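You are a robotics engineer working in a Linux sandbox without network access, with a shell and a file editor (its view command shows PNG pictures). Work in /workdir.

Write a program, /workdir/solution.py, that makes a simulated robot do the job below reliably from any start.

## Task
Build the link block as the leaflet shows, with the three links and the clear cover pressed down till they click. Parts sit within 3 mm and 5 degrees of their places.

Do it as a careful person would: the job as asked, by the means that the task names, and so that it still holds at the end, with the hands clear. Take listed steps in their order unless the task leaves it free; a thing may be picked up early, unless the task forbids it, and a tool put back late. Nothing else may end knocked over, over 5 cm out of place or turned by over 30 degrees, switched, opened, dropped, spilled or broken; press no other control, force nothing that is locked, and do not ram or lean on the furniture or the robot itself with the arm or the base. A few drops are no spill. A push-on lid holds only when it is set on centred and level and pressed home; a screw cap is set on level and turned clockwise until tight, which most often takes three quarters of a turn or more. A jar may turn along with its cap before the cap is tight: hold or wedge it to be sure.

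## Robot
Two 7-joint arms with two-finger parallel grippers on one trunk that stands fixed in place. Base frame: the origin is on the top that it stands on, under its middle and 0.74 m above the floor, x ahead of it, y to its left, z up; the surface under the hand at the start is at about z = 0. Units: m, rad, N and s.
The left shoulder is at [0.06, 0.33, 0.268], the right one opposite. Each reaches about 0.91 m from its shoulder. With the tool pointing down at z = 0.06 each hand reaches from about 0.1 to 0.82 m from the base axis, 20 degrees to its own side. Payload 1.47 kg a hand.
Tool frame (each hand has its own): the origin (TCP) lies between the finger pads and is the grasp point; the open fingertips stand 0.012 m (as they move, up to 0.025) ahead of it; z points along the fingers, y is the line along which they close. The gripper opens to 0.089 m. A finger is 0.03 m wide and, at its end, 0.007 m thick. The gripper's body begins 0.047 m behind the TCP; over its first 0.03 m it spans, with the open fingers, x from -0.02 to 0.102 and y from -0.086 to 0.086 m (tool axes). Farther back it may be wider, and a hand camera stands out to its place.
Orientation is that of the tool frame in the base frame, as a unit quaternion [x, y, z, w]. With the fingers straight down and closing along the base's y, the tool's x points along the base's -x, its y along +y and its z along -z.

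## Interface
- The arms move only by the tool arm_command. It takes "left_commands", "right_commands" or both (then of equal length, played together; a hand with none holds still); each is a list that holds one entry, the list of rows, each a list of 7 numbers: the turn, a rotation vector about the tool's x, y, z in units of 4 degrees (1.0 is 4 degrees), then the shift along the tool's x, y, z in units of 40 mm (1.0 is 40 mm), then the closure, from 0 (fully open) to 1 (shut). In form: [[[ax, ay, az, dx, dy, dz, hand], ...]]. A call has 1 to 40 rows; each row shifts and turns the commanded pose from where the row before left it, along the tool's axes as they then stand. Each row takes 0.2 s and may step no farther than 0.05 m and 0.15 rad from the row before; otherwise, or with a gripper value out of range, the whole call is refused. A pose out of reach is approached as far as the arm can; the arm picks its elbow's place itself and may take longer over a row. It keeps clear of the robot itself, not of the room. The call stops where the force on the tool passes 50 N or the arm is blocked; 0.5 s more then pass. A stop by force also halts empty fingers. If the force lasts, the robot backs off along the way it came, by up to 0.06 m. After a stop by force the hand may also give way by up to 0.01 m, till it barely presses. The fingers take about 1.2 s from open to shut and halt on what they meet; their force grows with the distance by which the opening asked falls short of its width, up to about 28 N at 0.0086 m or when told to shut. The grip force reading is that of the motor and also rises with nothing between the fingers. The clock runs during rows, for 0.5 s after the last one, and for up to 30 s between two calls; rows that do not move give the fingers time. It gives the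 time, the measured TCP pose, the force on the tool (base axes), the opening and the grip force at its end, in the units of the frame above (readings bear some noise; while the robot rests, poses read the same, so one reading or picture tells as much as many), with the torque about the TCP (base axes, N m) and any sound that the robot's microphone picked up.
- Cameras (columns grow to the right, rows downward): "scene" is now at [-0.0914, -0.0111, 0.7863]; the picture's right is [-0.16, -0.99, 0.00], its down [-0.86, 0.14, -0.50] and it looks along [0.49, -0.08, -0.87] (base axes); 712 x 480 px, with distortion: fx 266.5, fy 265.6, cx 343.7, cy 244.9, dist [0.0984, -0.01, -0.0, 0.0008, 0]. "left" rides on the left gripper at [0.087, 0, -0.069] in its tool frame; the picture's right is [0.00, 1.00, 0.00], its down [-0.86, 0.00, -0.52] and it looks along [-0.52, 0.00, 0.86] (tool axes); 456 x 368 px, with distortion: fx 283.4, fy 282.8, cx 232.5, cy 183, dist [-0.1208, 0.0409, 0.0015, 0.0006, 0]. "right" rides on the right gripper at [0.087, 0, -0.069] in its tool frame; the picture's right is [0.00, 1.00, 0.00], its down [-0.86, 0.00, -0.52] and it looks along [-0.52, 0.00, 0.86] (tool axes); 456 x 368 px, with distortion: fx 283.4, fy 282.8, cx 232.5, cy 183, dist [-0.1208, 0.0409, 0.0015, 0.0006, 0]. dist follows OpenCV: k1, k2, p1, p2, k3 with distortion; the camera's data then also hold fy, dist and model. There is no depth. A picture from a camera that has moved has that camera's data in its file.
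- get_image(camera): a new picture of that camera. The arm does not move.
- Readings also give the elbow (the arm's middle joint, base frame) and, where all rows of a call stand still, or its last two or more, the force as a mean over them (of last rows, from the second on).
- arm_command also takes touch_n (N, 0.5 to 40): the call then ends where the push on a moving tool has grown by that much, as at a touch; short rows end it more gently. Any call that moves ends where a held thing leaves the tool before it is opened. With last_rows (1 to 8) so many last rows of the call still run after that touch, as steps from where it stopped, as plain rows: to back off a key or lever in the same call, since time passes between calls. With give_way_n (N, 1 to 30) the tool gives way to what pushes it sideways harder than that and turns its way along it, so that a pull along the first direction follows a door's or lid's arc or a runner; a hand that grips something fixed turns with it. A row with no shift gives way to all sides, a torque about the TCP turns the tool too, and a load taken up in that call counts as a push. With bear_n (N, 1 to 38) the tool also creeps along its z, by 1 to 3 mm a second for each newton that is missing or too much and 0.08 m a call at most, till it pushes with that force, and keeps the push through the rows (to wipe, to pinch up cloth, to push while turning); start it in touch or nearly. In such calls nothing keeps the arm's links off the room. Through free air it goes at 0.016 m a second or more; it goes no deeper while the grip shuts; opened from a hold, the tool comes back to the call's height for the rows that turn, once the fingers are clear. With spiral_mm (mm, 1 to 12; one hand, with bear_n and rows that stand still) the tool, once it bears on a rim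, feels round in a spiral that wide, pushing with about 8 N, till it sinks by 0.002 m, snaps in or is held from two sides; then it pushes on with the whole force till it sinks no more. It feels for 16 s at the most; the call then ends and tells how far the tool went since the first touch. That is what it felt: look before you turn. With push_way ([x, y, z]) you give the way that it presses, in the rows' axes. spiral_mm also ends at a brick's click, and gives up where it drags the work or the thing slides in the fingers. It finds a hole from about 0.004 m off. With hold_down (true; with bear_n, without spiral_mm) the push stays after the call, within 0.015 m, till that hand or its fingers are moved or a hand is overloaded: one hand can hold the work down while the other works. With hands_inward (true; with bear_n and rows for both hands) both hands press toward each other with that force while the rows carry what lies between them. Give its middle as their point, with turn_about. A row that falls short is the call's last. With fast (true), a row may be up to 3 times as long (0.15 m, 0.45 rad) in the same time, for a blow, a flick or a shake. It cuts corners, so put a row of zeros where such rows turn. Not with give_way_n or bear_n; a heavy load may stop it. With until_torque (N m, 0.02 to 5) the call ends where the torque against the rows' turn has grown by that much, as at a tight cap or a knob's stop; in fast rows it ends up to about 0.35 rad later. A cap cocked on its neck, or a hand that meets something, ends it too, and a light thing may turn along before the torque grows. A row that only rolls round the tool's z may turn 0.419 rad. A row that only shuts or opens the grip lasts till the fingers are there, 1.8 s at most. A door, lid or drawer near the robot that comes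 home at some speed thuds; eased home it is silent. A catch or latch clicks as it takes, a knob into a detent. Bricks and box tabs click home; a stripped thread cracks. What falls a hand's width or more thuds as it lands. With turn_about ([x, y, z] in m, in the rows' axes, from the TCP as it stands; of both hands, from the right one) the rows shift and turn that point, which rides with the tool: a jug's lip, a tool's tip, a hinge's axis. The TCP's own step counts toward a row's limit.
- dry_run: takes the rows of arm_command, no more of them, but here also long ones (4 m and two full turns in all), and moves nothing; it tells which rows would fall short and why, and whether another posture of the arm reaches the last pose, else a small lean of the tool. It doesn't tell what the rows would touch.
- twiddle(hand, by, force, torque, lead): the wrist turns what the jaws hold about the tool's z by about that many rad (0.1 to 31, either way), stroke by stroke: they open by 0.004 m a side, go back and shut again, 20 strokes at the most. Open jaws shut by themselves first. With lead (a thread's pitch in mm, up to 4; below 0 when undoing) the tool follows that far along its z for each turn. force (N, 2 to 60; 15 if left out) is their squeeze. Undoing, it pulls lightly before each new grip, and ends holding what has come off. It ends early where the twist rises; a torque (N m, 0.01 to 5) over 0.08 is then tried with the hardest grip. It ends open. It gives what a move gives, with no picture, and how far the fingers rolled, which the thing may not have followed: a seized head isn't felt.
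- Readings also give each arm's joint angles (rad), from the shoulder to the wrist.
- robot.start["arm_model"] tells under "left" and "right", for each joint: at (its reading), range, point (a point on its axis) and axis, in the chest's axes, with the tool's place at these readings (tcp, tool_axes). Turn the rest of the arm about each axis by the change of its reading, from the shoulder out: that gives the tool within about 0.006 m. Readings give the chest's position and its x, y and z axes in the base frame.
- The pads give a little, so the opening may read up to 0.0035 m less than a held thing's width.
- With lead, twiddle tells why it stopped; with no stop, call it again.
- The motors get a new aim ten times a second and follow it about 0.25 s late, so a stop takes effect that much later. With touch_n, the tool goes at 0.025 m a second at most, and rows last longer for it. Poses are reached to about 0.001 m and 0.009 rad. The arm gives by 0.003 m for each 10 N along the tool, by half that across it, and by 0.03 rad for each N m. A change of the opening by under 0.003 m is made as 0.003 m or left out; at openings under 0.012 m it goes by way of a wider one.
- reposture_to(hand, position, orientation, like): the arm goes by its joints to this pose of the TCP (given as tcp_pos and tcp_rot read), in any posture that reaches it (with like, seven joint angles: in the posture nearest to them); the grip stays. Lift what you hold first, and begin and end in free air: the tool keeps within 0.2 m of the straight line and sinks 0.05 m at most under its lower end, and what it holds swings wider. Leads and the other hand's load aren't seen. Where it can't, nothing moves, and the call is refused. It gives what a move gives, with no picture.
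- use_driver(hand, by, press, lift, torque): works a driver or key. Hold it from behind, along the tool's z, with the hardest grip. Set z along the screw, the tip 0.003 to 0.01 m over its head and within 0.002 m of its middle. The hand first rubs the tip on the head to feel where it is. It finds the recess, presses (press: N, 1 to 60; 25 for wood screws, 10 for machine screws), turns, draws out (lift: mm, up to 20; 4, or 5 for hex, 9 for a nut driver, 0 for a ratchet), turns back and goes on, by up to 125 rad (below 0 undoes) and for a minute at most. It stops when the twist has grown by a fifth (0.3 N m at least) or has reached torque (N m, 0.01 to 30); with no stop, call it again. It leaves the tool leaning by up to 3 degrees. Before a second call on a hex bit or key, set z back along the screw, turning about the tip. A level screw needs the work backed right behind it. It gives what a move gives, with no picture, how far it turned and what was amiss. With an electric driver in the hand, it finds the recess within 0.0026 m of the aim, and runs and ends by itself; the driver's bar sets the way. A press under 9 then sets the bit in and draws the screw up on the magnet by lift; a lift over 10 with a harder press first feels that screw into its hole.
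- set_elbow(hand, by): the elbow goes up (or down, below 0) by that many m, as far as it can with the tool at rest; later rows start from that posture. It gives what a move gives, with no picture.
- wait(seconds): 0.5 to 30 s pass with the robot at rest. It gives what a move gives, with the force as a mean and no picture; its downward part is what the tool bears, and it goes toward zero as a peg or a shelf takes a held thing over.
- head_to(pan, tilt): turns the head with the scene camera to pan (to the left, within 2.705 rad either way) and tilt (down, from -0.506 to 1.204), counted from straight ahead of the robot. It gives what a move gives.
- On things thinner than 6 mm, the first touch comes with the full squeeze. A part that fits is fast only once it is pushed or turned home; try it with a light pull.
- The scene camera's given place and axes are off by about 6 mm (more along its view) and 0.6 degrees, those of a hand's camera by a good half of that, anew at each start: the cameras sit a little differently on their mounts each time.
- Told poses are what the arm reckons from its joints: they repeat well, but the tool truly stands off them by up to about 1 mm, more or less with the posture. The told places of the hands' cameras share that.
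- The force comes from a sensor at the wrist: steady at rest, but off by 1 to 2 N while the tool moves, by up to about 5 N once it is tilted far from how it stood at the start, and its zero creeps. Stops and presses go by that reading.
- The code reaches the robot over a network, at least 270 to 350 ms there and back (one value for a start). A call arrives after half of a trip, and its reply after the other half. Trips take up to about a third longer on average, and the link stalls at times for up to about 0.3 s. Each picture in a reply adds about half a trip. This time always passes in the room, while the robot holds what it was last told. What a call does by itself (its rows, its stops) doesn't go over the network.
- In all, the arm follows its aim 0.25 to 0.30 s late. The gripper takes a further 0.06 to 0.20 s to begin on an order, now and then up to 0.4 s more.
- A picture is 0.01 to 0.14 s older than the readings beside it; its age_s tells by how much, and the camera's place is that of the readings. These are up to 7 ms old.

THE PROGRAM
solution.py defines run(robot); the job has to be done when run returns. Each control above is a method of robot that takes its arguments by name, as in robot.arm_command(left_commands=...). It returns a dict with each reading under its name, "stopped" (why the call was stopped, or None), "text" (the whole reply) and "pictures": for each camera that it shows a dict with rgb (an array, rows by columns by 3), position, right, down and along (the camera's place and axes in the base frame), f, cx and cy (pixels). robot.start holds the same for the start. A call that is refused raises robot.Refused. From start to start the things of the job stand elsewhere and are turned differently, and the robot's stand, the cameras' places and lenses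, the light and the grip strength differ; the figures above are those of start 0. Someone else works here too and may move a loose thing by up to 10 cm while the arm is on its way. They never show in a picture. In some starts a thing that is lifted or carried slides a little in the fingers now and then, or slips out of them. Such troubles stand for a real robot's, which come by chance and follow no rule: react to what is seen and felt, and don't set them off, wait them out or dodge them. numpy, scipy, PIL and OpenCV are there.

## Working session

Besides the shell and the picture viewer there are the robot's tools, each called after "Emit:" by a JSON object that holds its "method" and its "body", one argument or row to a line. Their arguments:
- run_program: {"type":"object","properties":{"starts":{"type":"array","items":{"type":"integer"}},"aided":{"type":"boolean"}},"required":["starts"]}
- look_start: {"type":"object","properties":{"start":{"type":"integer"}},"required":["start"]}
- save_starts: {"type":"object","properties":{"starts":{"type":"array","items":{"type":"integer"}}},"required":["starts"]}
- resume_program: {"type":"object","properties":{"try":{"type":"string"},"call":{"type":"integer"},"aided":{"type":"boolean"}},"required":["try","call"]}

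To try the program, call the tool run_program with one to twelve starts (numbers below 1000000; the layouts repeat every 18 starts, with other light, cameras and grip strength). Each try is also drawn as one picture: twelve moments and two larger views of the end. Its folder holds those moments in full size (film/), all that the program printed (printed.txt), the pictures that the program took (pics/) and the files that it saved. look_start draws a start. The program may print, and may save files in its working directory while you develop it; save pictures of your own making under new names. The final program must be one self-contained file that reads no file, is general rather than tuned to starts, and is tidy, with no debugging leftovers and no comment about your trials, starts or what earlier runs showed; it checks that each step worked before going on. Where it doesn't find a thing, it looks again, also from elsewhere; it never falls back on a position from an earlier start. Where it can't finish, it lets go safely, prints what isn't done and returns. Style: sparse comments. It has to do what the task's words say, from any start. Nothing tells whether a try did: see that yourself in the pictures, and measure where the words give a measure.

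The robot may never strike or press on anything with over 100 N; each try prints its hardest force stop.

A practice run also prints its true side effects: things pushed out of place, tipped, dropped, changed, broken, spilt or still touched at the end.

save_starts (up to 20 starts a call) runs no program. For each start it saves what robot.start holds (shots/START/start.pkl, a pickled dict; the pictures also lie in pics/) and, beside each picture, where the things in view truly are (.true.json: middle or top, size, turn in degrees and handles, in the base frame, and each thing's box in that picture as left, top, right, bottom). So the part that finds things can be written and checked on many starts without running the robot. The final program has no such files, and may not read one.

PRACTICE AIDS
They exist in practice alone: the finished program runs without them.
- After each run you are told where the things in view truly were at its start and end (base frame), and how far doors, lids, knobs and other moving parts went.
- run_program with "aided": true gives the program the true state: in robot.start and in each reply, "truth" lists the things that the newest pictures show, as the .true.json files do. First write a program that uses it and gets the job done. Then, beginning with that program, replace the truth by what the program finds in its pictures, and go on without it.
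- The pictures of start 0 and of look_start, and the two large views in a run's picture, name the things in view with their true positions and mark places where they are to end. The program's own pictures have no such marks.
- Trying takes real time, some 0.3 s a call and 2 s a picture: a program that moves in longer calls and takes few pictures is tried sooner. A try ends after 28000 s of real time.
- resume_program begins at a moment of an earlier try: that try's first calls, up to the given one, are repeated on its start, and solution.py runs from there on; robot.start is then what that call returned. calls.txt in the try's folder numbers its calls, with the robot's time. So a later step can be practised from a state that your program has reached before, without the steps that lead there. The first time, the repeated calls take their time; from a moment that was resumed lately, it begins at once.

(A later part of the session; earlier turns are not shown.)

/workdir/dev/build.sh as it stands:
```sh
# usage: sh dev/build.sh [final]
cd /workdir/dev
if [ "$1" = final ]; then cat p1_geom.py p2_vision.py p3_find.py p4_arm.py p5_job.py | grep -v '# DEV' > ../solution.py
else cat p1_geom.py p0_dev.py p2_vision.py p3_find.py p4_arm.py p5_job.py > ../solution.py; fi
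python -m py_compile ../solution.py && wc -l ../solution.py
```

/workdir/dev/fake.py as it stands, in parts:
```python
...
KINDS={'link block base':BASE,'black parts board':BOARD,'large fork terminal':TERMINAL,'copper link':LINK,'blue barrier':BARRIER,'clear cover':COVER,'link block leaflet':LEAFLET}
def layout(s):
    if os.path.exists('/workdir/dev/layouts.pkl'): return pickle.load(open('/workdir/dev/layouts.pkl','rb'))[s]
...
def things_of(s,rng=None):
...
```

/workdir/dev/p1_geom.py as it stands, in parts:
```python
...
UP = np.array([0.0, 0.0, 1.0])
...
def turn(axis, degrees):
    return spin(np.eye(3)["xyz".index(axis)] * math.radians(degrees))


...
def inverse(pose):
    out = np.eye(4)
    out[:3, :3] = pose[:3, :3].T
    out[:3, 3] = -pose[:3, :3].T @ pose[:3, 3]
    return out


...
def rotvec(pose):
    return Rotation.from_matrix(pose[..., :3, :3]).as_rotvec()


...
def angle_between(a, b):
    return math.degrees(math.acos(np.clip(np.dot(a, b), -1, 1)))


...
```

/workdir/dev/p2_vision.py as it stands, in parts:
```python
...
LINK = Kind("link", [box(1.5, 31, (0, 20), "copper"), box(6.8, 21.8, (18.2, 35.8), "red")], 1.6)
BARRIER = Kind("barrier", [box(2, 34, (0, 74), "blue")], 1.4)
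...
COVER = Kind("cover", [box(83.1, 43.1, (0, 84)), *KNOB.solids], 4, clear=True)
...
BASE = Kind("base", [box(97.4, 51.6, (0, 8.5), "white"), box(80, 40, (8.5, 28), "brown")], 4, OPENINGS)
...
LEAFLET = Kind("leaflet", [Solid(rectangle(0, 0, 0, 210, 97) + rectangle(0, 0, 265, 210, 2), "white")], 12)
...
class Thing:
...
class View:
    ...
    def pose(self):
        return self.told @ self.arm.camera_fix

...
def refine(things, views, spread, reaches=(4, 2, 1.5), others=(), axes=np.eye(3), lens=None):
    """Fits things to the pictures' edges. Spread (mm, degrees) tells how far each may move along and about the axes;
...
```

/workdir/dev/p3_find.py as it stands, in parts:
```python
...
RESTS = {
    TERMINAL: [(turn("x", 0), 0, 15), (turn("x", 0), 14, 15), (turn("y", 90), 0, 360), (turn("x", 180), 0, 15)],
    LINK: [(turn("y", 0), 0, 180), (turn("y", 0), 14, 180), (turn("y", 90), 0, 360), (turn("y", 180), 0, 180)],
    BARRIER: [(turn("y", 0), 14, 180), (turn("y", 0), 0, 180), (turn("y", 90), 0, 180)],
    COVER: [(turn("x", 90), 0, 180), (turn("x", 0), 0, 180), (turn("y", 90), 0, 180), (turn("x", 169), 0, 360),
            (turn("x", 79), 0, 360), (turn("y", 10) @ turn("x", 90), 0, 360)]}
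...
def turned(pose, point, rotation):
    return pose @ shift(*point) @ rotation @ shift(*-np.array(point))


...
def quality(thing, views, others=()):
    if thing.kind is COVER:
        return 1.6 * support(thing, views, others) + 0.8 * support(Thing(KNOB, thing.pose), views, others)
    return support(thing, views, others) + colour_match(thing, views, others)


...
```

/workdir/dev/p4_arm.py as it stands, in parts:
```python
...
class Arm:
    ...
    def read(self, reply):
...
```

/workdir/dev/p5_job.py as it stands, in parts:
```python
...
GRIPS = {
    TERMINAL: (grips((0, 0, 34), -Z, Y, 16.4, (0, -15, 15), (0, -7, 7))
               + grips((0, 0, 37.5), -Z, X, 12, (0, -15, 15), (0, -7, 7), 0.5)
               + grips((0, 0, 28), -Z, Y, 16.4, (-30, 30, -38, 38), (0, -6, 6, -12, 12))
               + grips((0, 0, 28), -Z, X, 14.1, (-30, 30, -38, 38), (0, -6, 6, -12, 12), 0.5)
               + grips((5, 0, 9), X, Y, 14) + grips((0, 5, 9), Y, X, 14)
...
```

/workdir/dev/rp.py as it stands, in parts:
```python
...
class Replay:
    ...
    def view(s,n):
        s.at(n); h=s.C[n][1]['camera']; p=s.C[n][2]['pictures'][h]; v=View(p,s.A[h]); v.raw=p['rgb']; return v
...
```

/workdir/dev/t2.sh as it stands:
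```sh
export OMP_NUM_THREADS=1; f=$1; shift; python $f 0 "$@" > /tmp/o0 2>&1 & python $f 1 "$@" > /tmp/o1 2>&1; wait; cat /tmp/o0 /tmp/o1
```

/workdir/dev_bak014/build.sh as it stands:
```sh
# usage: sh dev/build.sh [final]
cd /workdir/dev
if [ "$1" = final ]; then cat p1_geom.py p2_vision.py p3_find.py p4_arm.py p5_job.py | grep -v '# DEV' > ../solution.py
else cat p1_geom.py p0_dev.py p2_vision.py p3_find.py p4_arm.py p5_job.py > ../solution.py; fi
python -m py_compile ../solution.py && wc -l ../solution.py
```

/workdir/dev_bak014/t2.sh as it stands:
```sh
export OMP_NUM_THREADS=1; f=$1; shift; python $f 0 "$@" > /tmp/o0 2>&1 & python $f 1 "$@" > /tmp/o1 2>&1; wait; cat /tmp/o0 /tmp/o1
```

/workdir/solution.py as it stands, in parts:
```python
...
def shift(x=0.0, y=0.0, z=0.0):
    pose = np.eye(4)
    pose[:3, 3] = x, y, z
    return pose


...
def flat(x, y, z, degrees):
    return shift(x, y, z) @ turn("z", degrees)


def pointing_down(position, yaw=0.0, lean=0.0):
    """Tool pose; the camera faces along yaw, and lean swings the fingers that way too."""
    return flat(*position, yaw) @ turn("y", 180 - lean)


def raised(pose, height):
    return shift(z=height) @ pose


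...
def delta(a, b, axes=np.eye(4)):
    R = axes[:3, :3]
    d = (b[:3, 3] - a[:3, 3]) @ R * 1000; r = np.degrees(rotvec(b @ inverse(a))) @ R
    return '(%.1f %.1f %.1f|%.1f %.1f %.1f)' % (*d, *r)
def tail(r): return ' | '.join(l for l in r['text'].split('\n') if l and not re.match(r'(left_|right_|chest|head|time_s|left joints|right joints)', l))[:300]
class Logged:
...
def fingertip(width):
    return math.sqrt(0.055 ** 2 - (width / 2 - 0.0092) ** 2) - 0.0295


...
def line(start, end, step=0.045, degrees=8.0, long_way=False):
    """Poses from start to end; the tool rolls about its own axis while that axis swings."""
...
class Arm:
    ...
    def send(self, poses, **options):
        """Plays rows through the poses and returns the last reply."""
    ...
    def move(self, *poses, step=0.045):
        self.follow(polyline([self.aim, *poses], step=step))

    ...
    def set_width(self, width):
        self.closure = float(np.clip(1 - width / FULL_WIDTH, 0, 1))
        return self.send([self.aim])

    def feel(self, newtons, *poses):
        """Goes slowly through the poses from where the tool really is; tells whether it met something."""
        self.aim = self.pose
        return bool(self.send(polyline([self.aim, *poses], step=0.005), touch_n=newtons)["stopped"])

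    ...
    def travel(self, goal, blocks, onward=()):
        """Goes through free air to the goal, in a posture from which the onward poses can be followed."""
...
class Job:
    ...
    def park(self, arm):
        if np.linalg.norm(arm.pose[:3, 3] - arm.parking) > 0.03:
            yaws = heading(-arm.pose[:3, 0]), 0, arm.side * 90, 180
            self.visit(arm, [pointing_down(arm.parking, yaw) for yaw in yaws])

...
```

View /workdir/tmp/v.png

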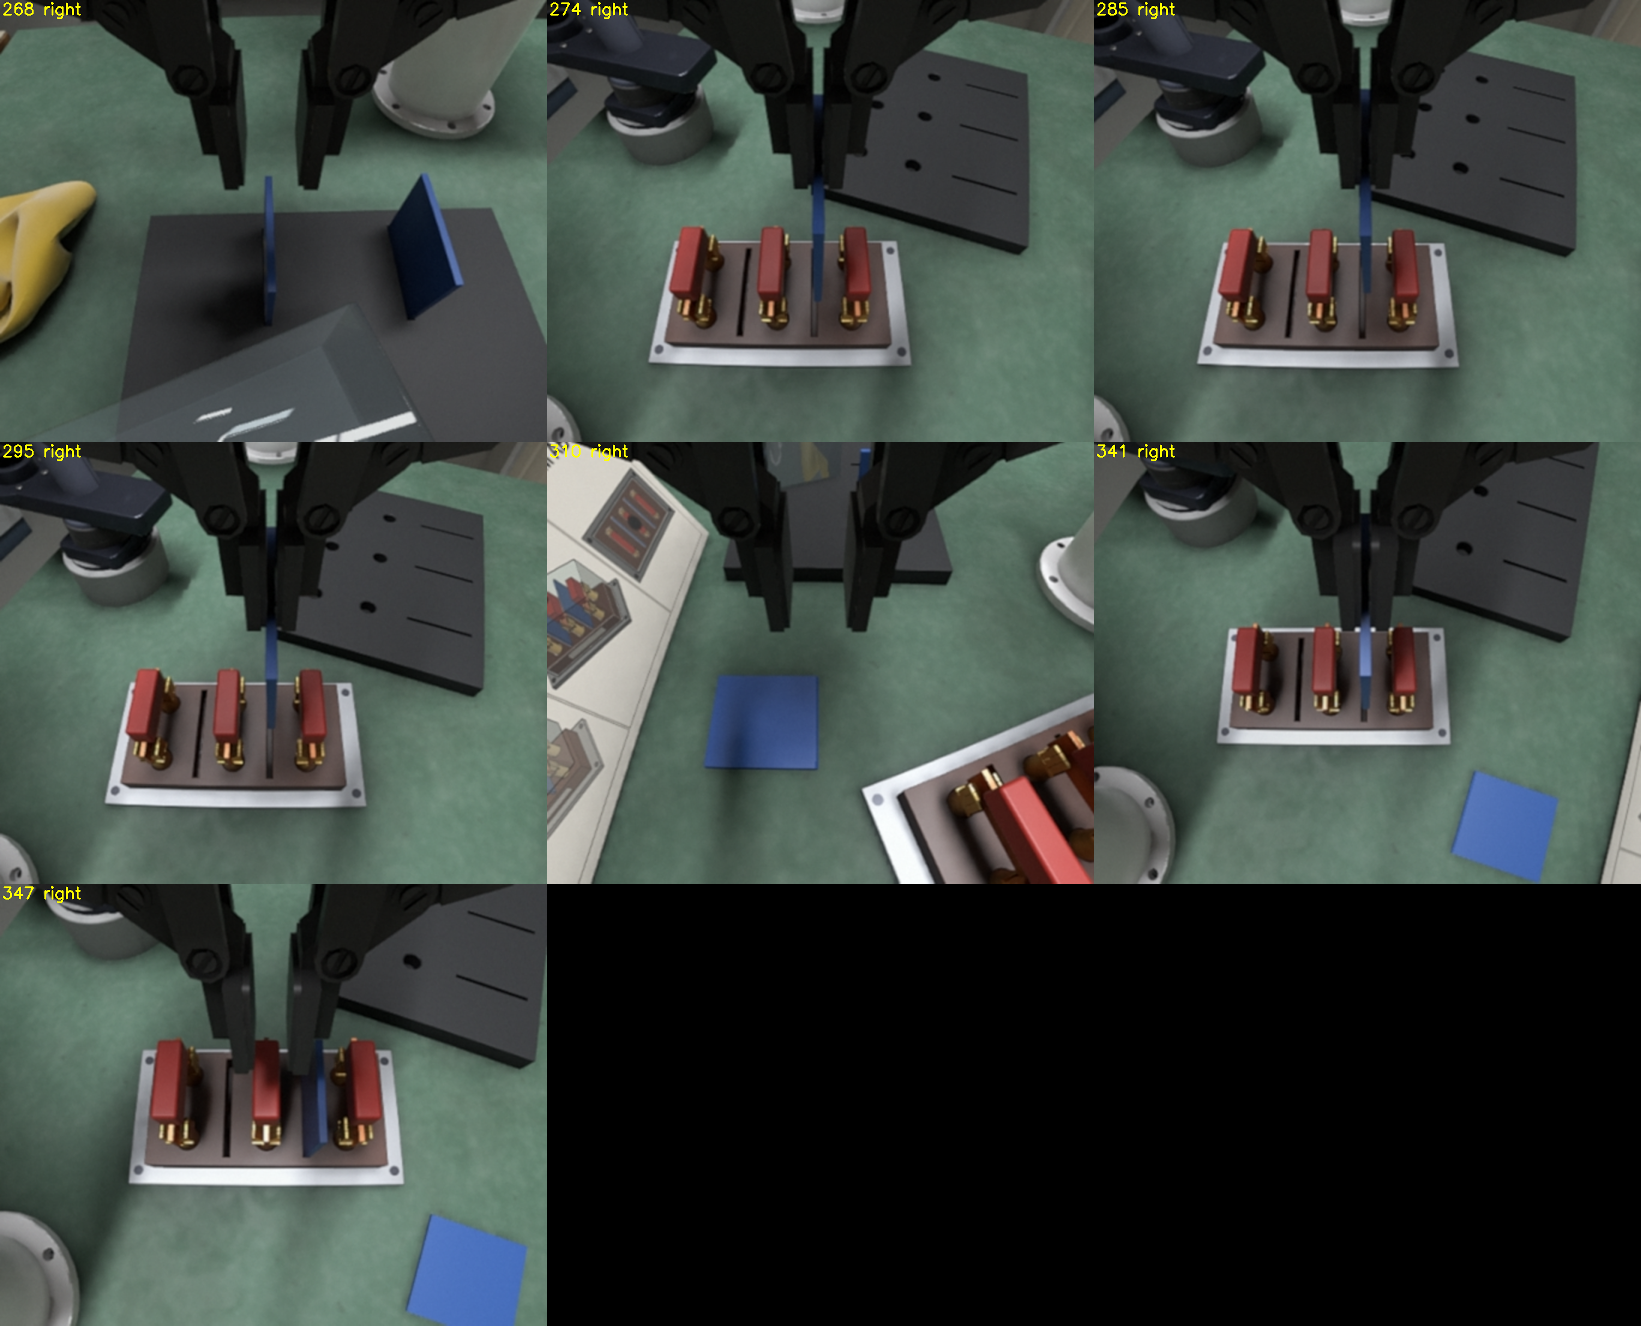

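```bash
cd /workdir; for s in 58 63 56; do echo == $s; grep -E "survey|TROUBLE|choose|REFUSED" runs/015_start$s/notes.txt | cut -c1-260 | tail -n 22 | head -n 16; done; cat dev/t_b.py
```

```text
== 58
37/96 choose terminal left cost 0.16 grip T16+ [340. 161.  25.]
52/147 choose terminal left cost 0.19 grip T16- [443. 327.  25.]
67/177 choose terminal left cost 0.73 grip T16+/15 [262. 375.  29.]
83/210 choose terminal left cost 0.86 grip T16+/15 [262. 300.  29.]
98/238 choose terminal left cost 1.51 grip T16-/30 [219. 272.  25.]
105/256 TROUBLE the left hand did not get where it should: stopped in row 1 (left hand): the held thing left the tool; the commanded pose is now the measured one
128/314 survey [('t', 1.51, [218.0, 235.0, 25.0], 0), ('t', 1.18, [216.0, 296.0, 7.0], 90), ('l', 1.51, [270.0, 480.0, 7.0], 90), ('l', 1.41, [409.0, 456.0, 7.0], 90), ('l', 1.28, [386.0, 224.0, 22.0], 0), ('b', 1.57, [314.0, -335.0, 41.0], 0), ('b', 1.57, [32
128/314 choose terminal left cost 1.74 grip T16-/-15 [218. 235.  25.]
137/346 TROUBLE the left hand did not get where it should: stopped in row 1 (left hand): the held thing left the tool; the commanded pose is now the measured one
160/389 survey [('t', 1.22, [216.0, 296.0, 7.0], 90), ('t', 1.22, [501.0, -639.0, 7.0], 90), ('l', 1.58, [269.0, 480.0, 7.0], 90), ('l', 1.52, [408.0, 457.0, 7.0], 90), ('l', 1.31, [386.0, 224.0, 22.0], 0), ('b', 1.57, [322.0, -245.0, 41.0], 0), ('b', 1.55, [3
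160/389 choose terminal right cost 4.26 grip S14+ [ 501. -639.    7.]
163/417 TROUBLE the terminal is not where it was
186/472 survey [('t', 1.19, [217.0, 296.0, 7.0], 90), ('t', 1.12, [195.0, 261.0, 7.0], 90), ('l', 1.52, [270.0, 480.0, 7.0], 90), ('l', 1.52, [409.0, 457.0, 7.0], 90), ('l', 1.27, [386.0, 224.0, 22.0], 0), ('b', 1.61, [315.0, -335.0, 41.0], 0), ('b', 1.56, [32
186/472 TROUBLE no terminal is seen that can be taken
209/544 survey [('t', 1.16, [217.0, 296.0, 7.0], 90), ('t', 1.07, [196.0, 263.0, 7.0], 90), ('l', 1.51, [270.0, 480.0, 7.0], 90), ('l', 1.42, [409.0, 456.0, 7.0], 90), ('l', 1.28, [386.0, 224.0, 22.0], 0), ('b', 1.62, [321.0, -245.0, 41.0], 0), ('b', 1.58, [31
209/544 TROUBLE no terminal is seen that can be taken
== 63
93/228 TROUBLE the left hand did not get where it should: stopped in row 1 (left hand): the held thing left the tool; the commanded pose is now the measured one
117/293 survey [('t', 1.43, [192.0, 423.0, 25.0], 0), ('t', 1.19, [244.0, 313.0, 25.0], 90), ('t', 1.18, [201.0, 379.0, 7.0], 90), ('l', 1.41, [272.0, 429.0, 18.0], 180), ('l', 1.38, [384.0, 250.0, 22.0], 0), ('l', 1.37, [384.0, 325.0, 23.0], 1), ('b', 1.64, [
117/293 choose terminal left cost 1.34 grip T16+/30 [192. 423.  25.]
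136/350 TROUBLE the terminal is not seen in its seat
159/409 survey [('t', 1.53, [402.0, -52.0, 37.0], 0), ('t', 1.19, [201.0, 379.0, 7.0], 90), ('t', 1.16, [244.0, 314.0, 25.0], 90), ('l', 1.53, [272.0, 430.0, 18.0], 180), ('l', 1.34, [384.0, 250.0, 22.0], 0), ('l', 1.33, [384.0, 325.0, 22.0], 0), ('b', 1.62, [
159/409 choose terminal left cost 5.92 grip S14-/15 [244. 314.  25.]
186/482 choose link left cost 8.46 grip B3+/-15 [272. 430.  18.]
199/514 TROUBLE no terminal is seen that can be taken
221/572 survey [('t', 1.24, [200.0, 379.0, 7.0], 90), ('l', 1.31, [219.0, 50.0, 18.0], 180), ('l', 1.3, [384.0, 250.0, 22.0], 0), ('l', 1.3, [384.0, 325.0, 22.0], 0), ('b', 1.64, [278.0, -266.0, 41.0], 0), ('b', 1.47, [284.0, -356.0, 41.0], 0), ('c', 1.66, [33
221/572 TROUBLE no terminal is seen that can be taken
245/648 survey [('t', 1.21, [200.0, 379.0, 7.0], 90), ('l', 1.4, [219.0, 51.0, 18.0], 180), ('l', 1.38, [384.0, 250.0, 22.0], 0), ('l', 1.35, [384.0, 325.0, 22.0], 0), ('b', 1.63, [278.0, -266.0, 41.0], 0), ('b', 1.37, [284.0, -356.0, 41.0], 0), ('c', 1.67, [3
245/648 TROUBLE no terminal is seen that can be taken
268/718 survey [('t', 1.24, [200.0, 378.0, 7.0], 90), ('l', 1.34, [219.0, 50.0, 18.0], 180), ('l', 1.31, [384.0, 325.0, 22.0], 0), ('l', 1.31, [384.0, 250.0, 22.0], 0), ('b', 1.64, [277.0, -267.0, 41.0], 0), ('b', 1.49, [284.0, -356.0, 41.0], 0), ('c', 1.49, [
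268/718 TROUBLE no terminal is seen that can be taken
290/790 survey [('t', 1.24, [200.0, 379.0, 7.0], 90), ('l', 1.35, [219.0, 50.0, 18.0], 180), ('l', 1.3, [384.0, 325.0, 22.0], 0), ('l', 1.3, [384.0, 250.0, 22.0], 0), ('b', 1.63, [278.0, -266.0, 41.0], 0), ('b', 1.43, [284.0, -356.0, 41.0], 0), ('c', 1.69, [33
290/790 TROUBLE no terminal is seen that can be taken
== 56
146/358 survey [('t', 1.54, [195.0, 440.0, 29.0], 0), ('t', 1.45, [168.0, 297.0, 25.0], 0), ('t', 1.41, [199.0, -26.0, 37.0], 0), ('t', 1.14, [123.0, 237.0, 7.0], 90), ('l', 1.47, [389.0, 132.0, 7.0], 90), ('l', 1.36, [335.0, 303.0, 22.0], 0), ('l', 1.25, [336
146/358 choose terminal left cost 1.46 grip T16+/-15 [195. 440.  29.]
166/418 choose terminal left cost 2.30 grip T16+/-38 [168. 297.  25.]
181/441 choose terminal left cost 5.60 grip S14+/-30 [123. 237.   7.]
206/489 choose link left cost 0.89 grip T14+ [336. 226.  22.]
231/542 choose link left cost 1.02 grip T14+ [335. 303.  22.]
255/588 choose link left cost 4.19 grip S62+ [389. 132.   7.]
263/606 TROUBLE the left hand did not get where it should: stopped in row 7 (left hand): the held thing left the tool; the commanded pose is now the measured one
286/660 survey [('l', 1.38, [449.0, 62.0, 15.0], 90), ('b', 1.68, [258.0, -289.0, 41.0], 0), ('b', 1.66, [243.0, -200.0, 41.0], 0), ('c', 1.63, [357.0, -192.0, 62.0], 91)]
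286/660 TROUBLE no link is seen that can be taken
312/727 survey [('l', 1.43, [449.0, 62.0, 16.0], 87), ('b', 1.66, [258.0, -289.0, 41.0], 0), ('b', 1.63, [243.0, -200.0, 41.0], 0), ('c', 1.61, [357.0, -192.0, 62.0], 90)]
312/727 TROUBLE no link is seen that can be taken
334/789 survey [('l', 1.36, [449.0, 63.0, 17.0], 87), ('b', 1.63, [258.0, -289.0, 41.0], 0), ('b', 1.62, [243.0, -200.0, 41.0], 0), ('c', 1.62, [357.0, -192.0, 62.0], 91)]
334/789 TROUBLE no link is seen that can be taken
358/860 survey [('l', 1.41, [449.0, 62.0, 15.0], 89), ('b', 1.68, [258.0, -289.0, 41.0], 0), ('b', 1.65, [243.0, -200.0, 41.0], 0), ('c', 1.62, [357.0, -192.0, 61.0], 90)]
358/860 TROUBLE no link is seen that can be taken
exec(open('/workdir/dev/fake.py').read().split("if __name__")[0])
def job(n):
    f=Fake(n); j=FakeJob(Logged(f)); j.fake=f; j.T=things_of(n); j.used=[]
    j.base=[t for t in j.T if t.kind is BASE][0]; j.furniture=[t for t in j.T if t.kind in(BOARD,LEAFLET)]; j.loose=[t for t in j.T if t.kind in RESTS]
    return j
def why(j,arm,part,sel=None):
    blocks=j.blocks(part)
    for i,g in enumerate(GRIPS[part.kind]):
        tool=part.pose@g.pose; path=[backed(tool,STANDOFF),tool]
        if tool[2,2]>-0.4 or (sel and i not in sel): continue
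        sp=carried([path[0],*polyline(path,step=0.015)],hand_spheres(g.opening))
        c,t=clearance(sp,blocks).min()*1000,arm.trunk_room(sp).min()*1000
        if c>-8 and t>-8: print(i,tool[:3,2].round(2).tolist(),'cam',round(heading(tool[:3,0])),'clear %.1f trunk %.1f'%(c,t),'effort',arm.effort(path+[raised(tool,.045)],blocks,g.opening),len(arm.postures(tool)))
if __name__=='__main__':
    j=job(9); j.loose=[t for t in j.loose if t.kind in (COVER,BARRIER)]
    b=min([t for t in j.loose if t.kind is BARRIER],key=lambda t:t.middle[1]); j.loose=[b]+[t for t in j.loose if t.kind is COVER]; print(b.middle,[t.pose.round(2).tolist() for t in j.loose[1:]])
    why(j,j.arms[1],b)
    j=job(11); b=min([t for t in j.loose if t.kind is TERMINAL],key=lambda t:t.middle[0]); j.loose=[b]; print(b.middle*1000,heading(b.pose[:3,0]))
    why(j,j.arms[0],b)
```

```bash
cd /workdir; cat > dev/t_i.py <<'E'
exec(open('/workdir/dev/fake.py').read().split("if __name__")[0])
for n in range(18):
    T=things_of(n)
    print(n,' '.join('%s(%d,%d,%d/%d)'%(t.kind.name[:2],*(t.middle*1000),angle_between(t.pose[:3,2],UP)) for t in T if t.kind in(BASE,COVER,LEAFLET) or angle_between(t.pose[:3,2],UP)>10), {t['name'] for t in layout(n) if t['name'] not in KINDS})
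E
python dev/t_i.py; sed -n 119p runs/015_start67/log.txt | cut -c250-700; sed -n 124p runs/015_start67/log.txt | cut -c200-700
```

```text
0 ba(303,-146,14/0) te(439,322,8/89) li(187,313,7/90) li(455,31,7/90) co(428,-476,62/90) le(603,-146,133/0) {'duster'}
1 ba(242,-153,14/0) li(428,254,7/90) li(252,-1,7/90) co(355,-492,62/90) le(549,-137,133/0) {'duster'}
2 ba(245,6,14/0) li(389,130,7/90) co(356,-193,62/90) le(555,-50,133/0) {'duster'}
3 ba(253,-88,14/0) li(147,236,7/90) co(448,-299,53/169) le(559,-31,133/0) {'duster'}
4 ba(369,11,14/0) li(408,457,7/90) li(270,480,7/90) co(457,-389,62/90) le(596,-22,133/0) {'duster'}
5 ba(282,-136,14/0) li(409,305,7/90) co(436,-492,62/90) le(589,-112,133/0) set()
6 ba(236,32,14/0) li(404,213,7/90) co(385,-347,62/90) le(548,-6,133/0) {'duster'}
7 ba(350,-4,14/0) li(461,147,7/90) li(206,236,7/90) co(405,-223,62/90) le(619,-88,133/0) {'duster'}
8 ba(298,-149,14/0) li(370,337,7/90) li(462,134,7/90) co(463,-472,62/90) le(607,-90,133/0) set()
9 ba(351,-29,14/0) li(273,430,18/179) co(331,-428,62/90) le(622,-123,133/0) {'duster'}
10 ba(347,18,14/0) li(418,452,7/90) co(441,-314,62/90) le(612,24,133/0) {'duster'}
11 ba(188,-29,14/0) li(388,287,7/90) co(333,-347,62/90) le(492,15,133/0) {'duster'}
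12 ba(321,-112,14/0) co(355,-387,71/0) le(538,-142,133/0) set()
13 ba(273,-195,14/0) li(384,250,7/90) co(384,-533,62/90) le(549,-195,133/0) set()
14 ba(306,-51,14/0) li(186,384,7/90) li(454,227,7/90) co(412,-362,62/90) le(570,-26,133/0) set()
15 ba(352,-89,14/0) li(452,298,7/90) li(303,45,7/90) co(469,-414,59/92) le(585,-43,133/0) {'duster'}
16 ba(183,-108,14/0) li(224,-4,7/90) li(106,164,7/90) co(322,-440,62/90) le(509,-62,133/0) {'duster'}
17 ba(295,-163,14/0) li(410,264,7/90) co(398,-530,62/90) le(540,-170,133/0) set()
an: row 1 (row 1: the arm would meet the other arm; short by 0.009 m and 0.052 rad)
t of reach, approached as far as the arm can: row 2 (row 2: the arm would meet the other arm; short by 0.011 m and 0.0 rad)
```

```bash
cd /workdir; cat > dev/exp3.py <<'E'


def run(robot):
    robot = Logged(robot)
    job = Job(robot)
    arm = job.arms[0]
    for a in job.arms:
        a.move(raised(a.aim, max(0.01, 0.33 - a.aim[2, 3])))
    job.park(arm.other)
    none = np.zeros((0, 6, 4))
    def truth(name, near):
        r = robot.get_image(camera='left')
        t = min((t for t in r['truth'] if t['name'] == name), key=lambda t: np.linalg.norm(np.subtract(t['centre'], near)))
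        print(name, (np.array(t['centre']) * 1000).round(1), t.get('yaw'), t.get('tilt'))
        return np.array(t['centre']), t['yaw']
    arm.set_width(0.0)
    for name, near, tests in (('large fork terminal', (0.439, 0.322, 0.008), ((0, 0, 4), (90, 0, 4), (180, 30, 8), (270, 30, 3))),
                              ('copper link', (0.455, 0.031, 0.007), ((180, 0, 4), (90, 30, 4)))):
        for way, lean, force in tests:
            arm.travel(pointing_down((*near[:2], 0.15), 0), none)
            near, yaw = truth(name, near)
            way = way if 'link' in name else way + yaw
            d = flat(0, 0, 0, way)[:3, 0] * 0.03
            tool = pointing_down((*near[:2], 0.014), 0, lean) @ shift(0.015 * bool(lean), 0, -fingertip(0))
            tool = pointing_down((*near[:2], 0.014), 0, lean) @ shift((-0.015 if tool[2, 0] > 0 else 0.015) * -1 * bool(lean), 0, -fingertip(0))
            arm.travel(raised(tool, 0.02), none)
            hit = arm.feel(4, raised(tool, -0.008))
            print('touch', hit, delta(tool, arm.pose), 'want', (d * 1000).round())
            start = arm.aim
            r = arm.send(line(start, shift(*d) @ start, step=0.004), bear_n=force, push_way=(-start[2, :3]).tolist())
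            print('  dragged', delta(start, arm.pose), arm.force, tail(r))
            arm.move(raised(arm.pose, 0.04))
        arm.travel(pointing_down((*near[:2], 0.15), 0), none)
        truth(name, near)
E
sh dev/build.sh; cat dev/exp3.py >> solution.py
```

```text
1665 ../solution.py
```

Emit:
{"method": "run_program", "body": {
  "starts": [0],
  "aided": true
}}

```text
start 0: the program ran to its end; ended at 79 s after 49 calls; force stops 0; side effects: none; picture: runs/016_start0/film.png
truly, at the start (base frame, m): link block base middle [0.303, -0.146, 0.014], turned -122.0 degrees; large fork terminal middle [0.326, 0.293, 0.025], turned 135.0 degrees; large fork terminal middle [0.355, 0.011, 0.025], turned -170.0 degrees; large fork terminal middle [0.215, 0.164, 0.025], turned -179.0 degrees; large fork terminal middle [0.444, 0.214, 0.025], turned -167.0 degrees; large fork terminal middle [0.316, 0.15, 0.029], turned 109.0 degrees; large fork terminal middle [0.439, 0.322, 0.008], turned -25.0 degrees; blue barrier middle [0.314, -0.384, 0.041], turned -91.0 degrees; blue barrier middle [0.312, -0.474, 0.041], turned -91.0 degrees; copper link middle [0.187, 0.313, 0.007], turned -77.0 degrees; copper link middle [0.386, 0.151, 0.022], turned -90.0 degrees; copper link middle [0.455, 0.031, 0.007], turned -16.0 degrees; clear cover middle [0.428, -0.476, 0.062], turned 91.0 degrees; link block leaflet middle [0.603, -0.146, 0.133], turned -90.0 degrees; black parts board middle [0.33, 0.15, 0.009], turned -90.0 degrees; black parts board middle [0.365, -0.431, 0.009], turned -91.0 degrees
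truly, at the end (base frame, m): link block base middle [0.303, -0.146, 0.014], turned -122.0 degrees; large fork terminal middle [0.326, 0.293, 0.025], turned 135.0 degrees; large fork terminal middle [0.355, 0.011, 0.025], turned -170.0 degrees; large fork terminal middle [0.211, 0.165, 0.025], turned -173.0 degrees; large fork terminal middle [0.444, 0.214, 0.025], turned -167.0 degrees; large fork terminal middle [0.304, 0.155, 0.029], turned 106.0 degrees; large fork terminal middle [0.473, 0.371, 0.008], turned -26.0 degrees; blue barrier middle [0.314, -0.384, 0.041], turned -91.0 degrees; blue barrier middle [0.312, -0.474, 0.041], turned -91.0 degrees; copper link middle [0.187, 0.313, 0.007], turned -77.0 degrees; copper link middle [0.374, 0.151, 0.022], turned -94.0 degrees; copper link middle [0.45, 0.035, 0.007], turned -16.0 degrees; clear cover middle [0.428, -0.476, 0.062], turned 91.0 degrees; black parts board middle [0.318, 0.154, 0.009], turned -94.0 degrees; link block leaflet middle [0.603, -0.146, 0.133], turned -90.0 degrees; duster middle [0.321, -0.684, 0.017], its own corners [[0.385, -0.753, 0.001], [0.421, -0.677, 0.009], [0.231, -0.639, 0.001], [0.26, -0.776, 0.001]], 27% lying open
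large fork terminal [439. 322.   8.] -25.0 89
touch True (0.6 -0.4 1.5|0.0 0.0 0.0) want [ 27. -13.   0.]
  dragged (26.8 -13.5 0.4|-0.1 0.0 -0.1) [-1.8 -0.6  5.3] 
large fork terminal [459. 313.   8.] -26.0 89
touch True (1.9 0.1 1.9|-0.1 0.0 -0.0) want [13. 27.  0.]
  dragged (11.3 26.5 -0.3|0.0 -0.1 -0.1) [-1.  -1.   3.2] 
large fork terminal [471. 339.   8.] -26.0 89
touch True (-0.1 -0.3 1.1|0.1 -0.3 -0.1) want [-27.  13.   0.]
  dragged (-26.5 12.9 -7.7|-0.1 0.0 -0.0) [ 0.2 -0.1 -0.2] 
large fork terminal [460. 346.   8.] 153.0 90
touch True (0.3 0.3 0.7|-0.0 -0.4 0.1) want [14. 27.  0.]
  dragged (14.3 26.0 -0.3|0.1 0.1 -0.2) [-1.1 -0.4  3.1] 
large fork terminal [473. 371.   8.] -26.0 90
copper link [455.  31.   7.] -16.0 90
touch True (-0.1 -0.6 -0.4|-0.1 0.1 -0.1) want [-30.   0.   0.]
  dragged (-28.2 0.9 -0.2|-0.1 -0.5 0.2) [1.6 1.2 4.8] 
copper link [445.  29.   7.] -15.0 90
touch True (-0.4 -0.2 -0.6|0.1 -0.3 -0.2) want [ 0. 30.  0.]
  dragged (0.1 29.2 -5.9|-0.3 0.3 -0.1) [-0.5 -1.5  3.4] 
copper link [450.  35.   7.] -16.0 90
```

```bash
cd /workdir; sh dev/build.sh
cat > dev/t_j.py <<'E'
exec(open('/workdir/dev/rp.py').read().split("if __name__")[0])
import re
def grip_of(kind,tag): return [g for g in GRIPS[kind] if g.tag==tag][0]
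for run in sorted(glob.glob('/workdir/runs/015*'))[int(sys.argv[1])::2]:
    R=Replay(run.split('/')[-1]); kind=tag=None; L=open(run+'/notes.txt').read().split('\n')
    for i,l in enumerate(L):
        w=l.split()
        if len(w)<3: continue
        if w[1]=='choose': kind={k.name:k for k in RESTS}[w[2]]; tag=w[7]
        if w[1]=='meeting': tag=w[5]
        if w[1]=='base' and i+2<len(L) and 'above' in L[i+1] and kind in (BARRIER,LINK):
            n=int(w[0].split('/')[0]); v=R.view(n); g=grip_of(kind,tag); pose=v.tool@inverse(g.pose)
            fits=[]
            for dz,th in itertools.product((0,.004,.008),(0,-6,6)):
                t=Thing(kind,v.tool@shift(z=dz)@turned(np.eye(4),(0,0,.012),turn('y',th))@inverse(g.pose))
                refine([t],[v],(3,0.5,3,0,4,1),(4,2,1.5),axes=v.tool[:3,:3])
                fits.append((quality(t,[v]),t))
            s,t=max(fits,key=lambda f:f[0])
            bottom=(t.pose[:3,3]-pose[:3,3])@v.tool[:3,:3]*1000
            print(run[-2:],n,kind.name[0],tag,'nominal %.2f best %.2f'%(quality(Thing(kind,pose),[v]),s),bottom,'th %.1f'%np.degrees(rotvec(t.pose@inverse(pose))@v.tool[:3,1]),L[i+2].split()[1:3])
E
sh dev/t2.sh dev/t_j.py | sort -k3,3 -k1,1 -s
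```

```text
1665 ../solution.py
55 272 b T4+ nominal 0.95 best 1.29 [-7.3  0.4 -0.5] th -5.2 ['touch', '0.1']
55 287 b T4+/15 nominal 1.23 best 1.52 [-5.3  0.6 -1.4] th -4.8 ['touch', '-0.1']
60 303 b T4+/15 nominal 1.21 best 1.26 [ 0.7 -0.4 -0. ] th -0.1 ['touch', '-0.1']
60 346 b T4+/15 nominal 1.20 best 1.30 [-0.3 -0.7 -0.1] th -0.4 ['touch', '0.0']
61 259 b T4+ nominal 1.00 best 1.38 [-1.2  0.4  8.2] th -0.6 ['touch', '0.2']
61 275 b T4+ nominal 0.93 best 1.39 [7.2 0.5 9. ] th 6.2 ['touch', '0.1']
64 255 b T4+ nominal 1.25 best 1.34 [-4.9  0.1 -1.8] th -3.9 ['touch', '-0.1']
64 271 b T4+ nominal 1.16 best 1.26 [5.8 0.3 3.7] th 5.2 ['touch', '16.0']
65 204 b T4+/30 nominal 0.75 best 1.39 [0.4 0.3 8.5] th 0.9 ['touch', '2.2']
65 245 b T4+/30 nominal 0.89 best 1.34 [ 1.2 -0.4  8.1] th 1.3 ['touch', '-0.2']
67 274 b T4- nominal 0.91 best 1.23 [ 0.1 -0.3  0.4] th 1.3 ['touch', '21.5']
67 285 b T4- nominal 0.97 best 1.13 [ 7.5 -0.1 -1.4] th 5.3 ['touch', '19.0']
67 295 b T4- nominal 1.19 best 1.28 [-7.7  0.   6.9] th -4.7 ['touch', '16.9']
67 341 b T4+/15 nominal 0.98 best 1.24 [-2.1  0.   6.9] th -1.2 ['touch', '0.3']
67 425 b T4+ nominal 0.59 best 1.39 [-2.7 -0.4  3.3] th -1.3 ['touch', '0.4']
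68 227 b T4- nominal 1.30 best 1.45 [-5.9 -0.  -2. ] th -4.1 ['touch', '-0.2']
68 269 b T4+ nominal 1.01 best 1.37 [-0.2  0.4  4.4] th 1.2 ['touch', '-0.3']
55 173 l T14+ nominal 0.77 best 0.94 [-3.6 -0.2  1.1] th -4.2 ['touch', '2.5']
55 209 l T14- nominal 1.05 best 1.12 [ 1.8 -0.1 -0.9] th 3.1 ['touch', '2.3']
55 244 l T14+ nominal 0.76 best 0.88 [-0.7 -0.  -0.3] th 1.1 ['touch', '1.0']
56 217 l T14+ nominal 0.93 best 1.01 [ 0.4  0.2 -0.9] th -1.0 ['touch', '1.5']
56 241 l T14+ nominal 0.79 best 1.18 [-3.6  0.2 -1. ] th -5.5 ['touch', '1.4']
60 242 l T14+ nominal 0.39 best 0.87 [-0.6 -0.5  0.1] th 2.3 ['touch', '1.7']
60 259 l T14+ nominal 0.54 best 1.01 [-3.4 -0.4  1.9] th -3.2 ['touch', '0.0']
60 286 l T14- nominal 0.67 best 1.27 [ 0.1  0.8 -1.8] th -2.2 ['touch', '1.6']
61 184 l T14- nominal 0.75 best 1.06 [-2.1  0.2  2.5] th -1.2 ['touch', '1.3']
61 211 l T14+ nominal 0.66 best 1.00 [ 0.2 -0.3 -0.8] th 2.8 ['touch', '0.8']
61 241 l T14+ nominal 0.74 best 0.98 [-1.2  0.3  1.1] th 2.2 ['touch', '2.7']
64 196 l T14- nominal 0.81 best 1.14 [-4.1  0.3  3. ] th -5.3 ['touch', '1.2']
64 212 l T14- nominal 0.81 best 1.08 [-3.7  0.2  1.7] th -7.7 ['touch', '1.1']
64 238 l T14- nominal 0.95 best 1.10 [-1.4  0.2 -0.2] th -1.9 ['touch', '2.3']
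65 143 l T14- nominal 0.75 best 1.05 [-2.9  0.1  1.7] th -2.6 ['touch', '0.9']
65 160 l T14-/-15 nominal 0.66 best 1.03 [-1.4  0.2 -0.8] th -2.7 ['touch', '1.3']
65 187 l T14+ nominal 0.54 best 0.79 [-0.8 -0.2  0.2] th 2.3 ['touch', '0.9']
67 211 l T14+ nominal 0.55 best 1.03 [-4.2 -0.5  1.9] th -6.1 ['touch', '1.4']
67 229 l T14+ nominal 0.81 best 1.14 [-2.5 -0.3  2. ] th -1.7 ['touch', '1.7']
67 258 l T14-/-15 nominal 0.53 best 1.01 [-0.1  0.6  0.5] th 1.1 ['touch', '2.6']
68 142 l T14+ nominal 0.67 best 1.14 [ 0.7 -0.4 -0.2] th 3.0 ['touch', '1.4']
68 180 l T14+ nominal 0.74 best 0.95 [ 0.5  0.2 -0.7] th 2.6 ['touch', '-0.5']
68 209 l T14+ nominal 0.89 best 1.03 [-2.5  0.   1.7] th -2.0 ['touch', '1.3']
```

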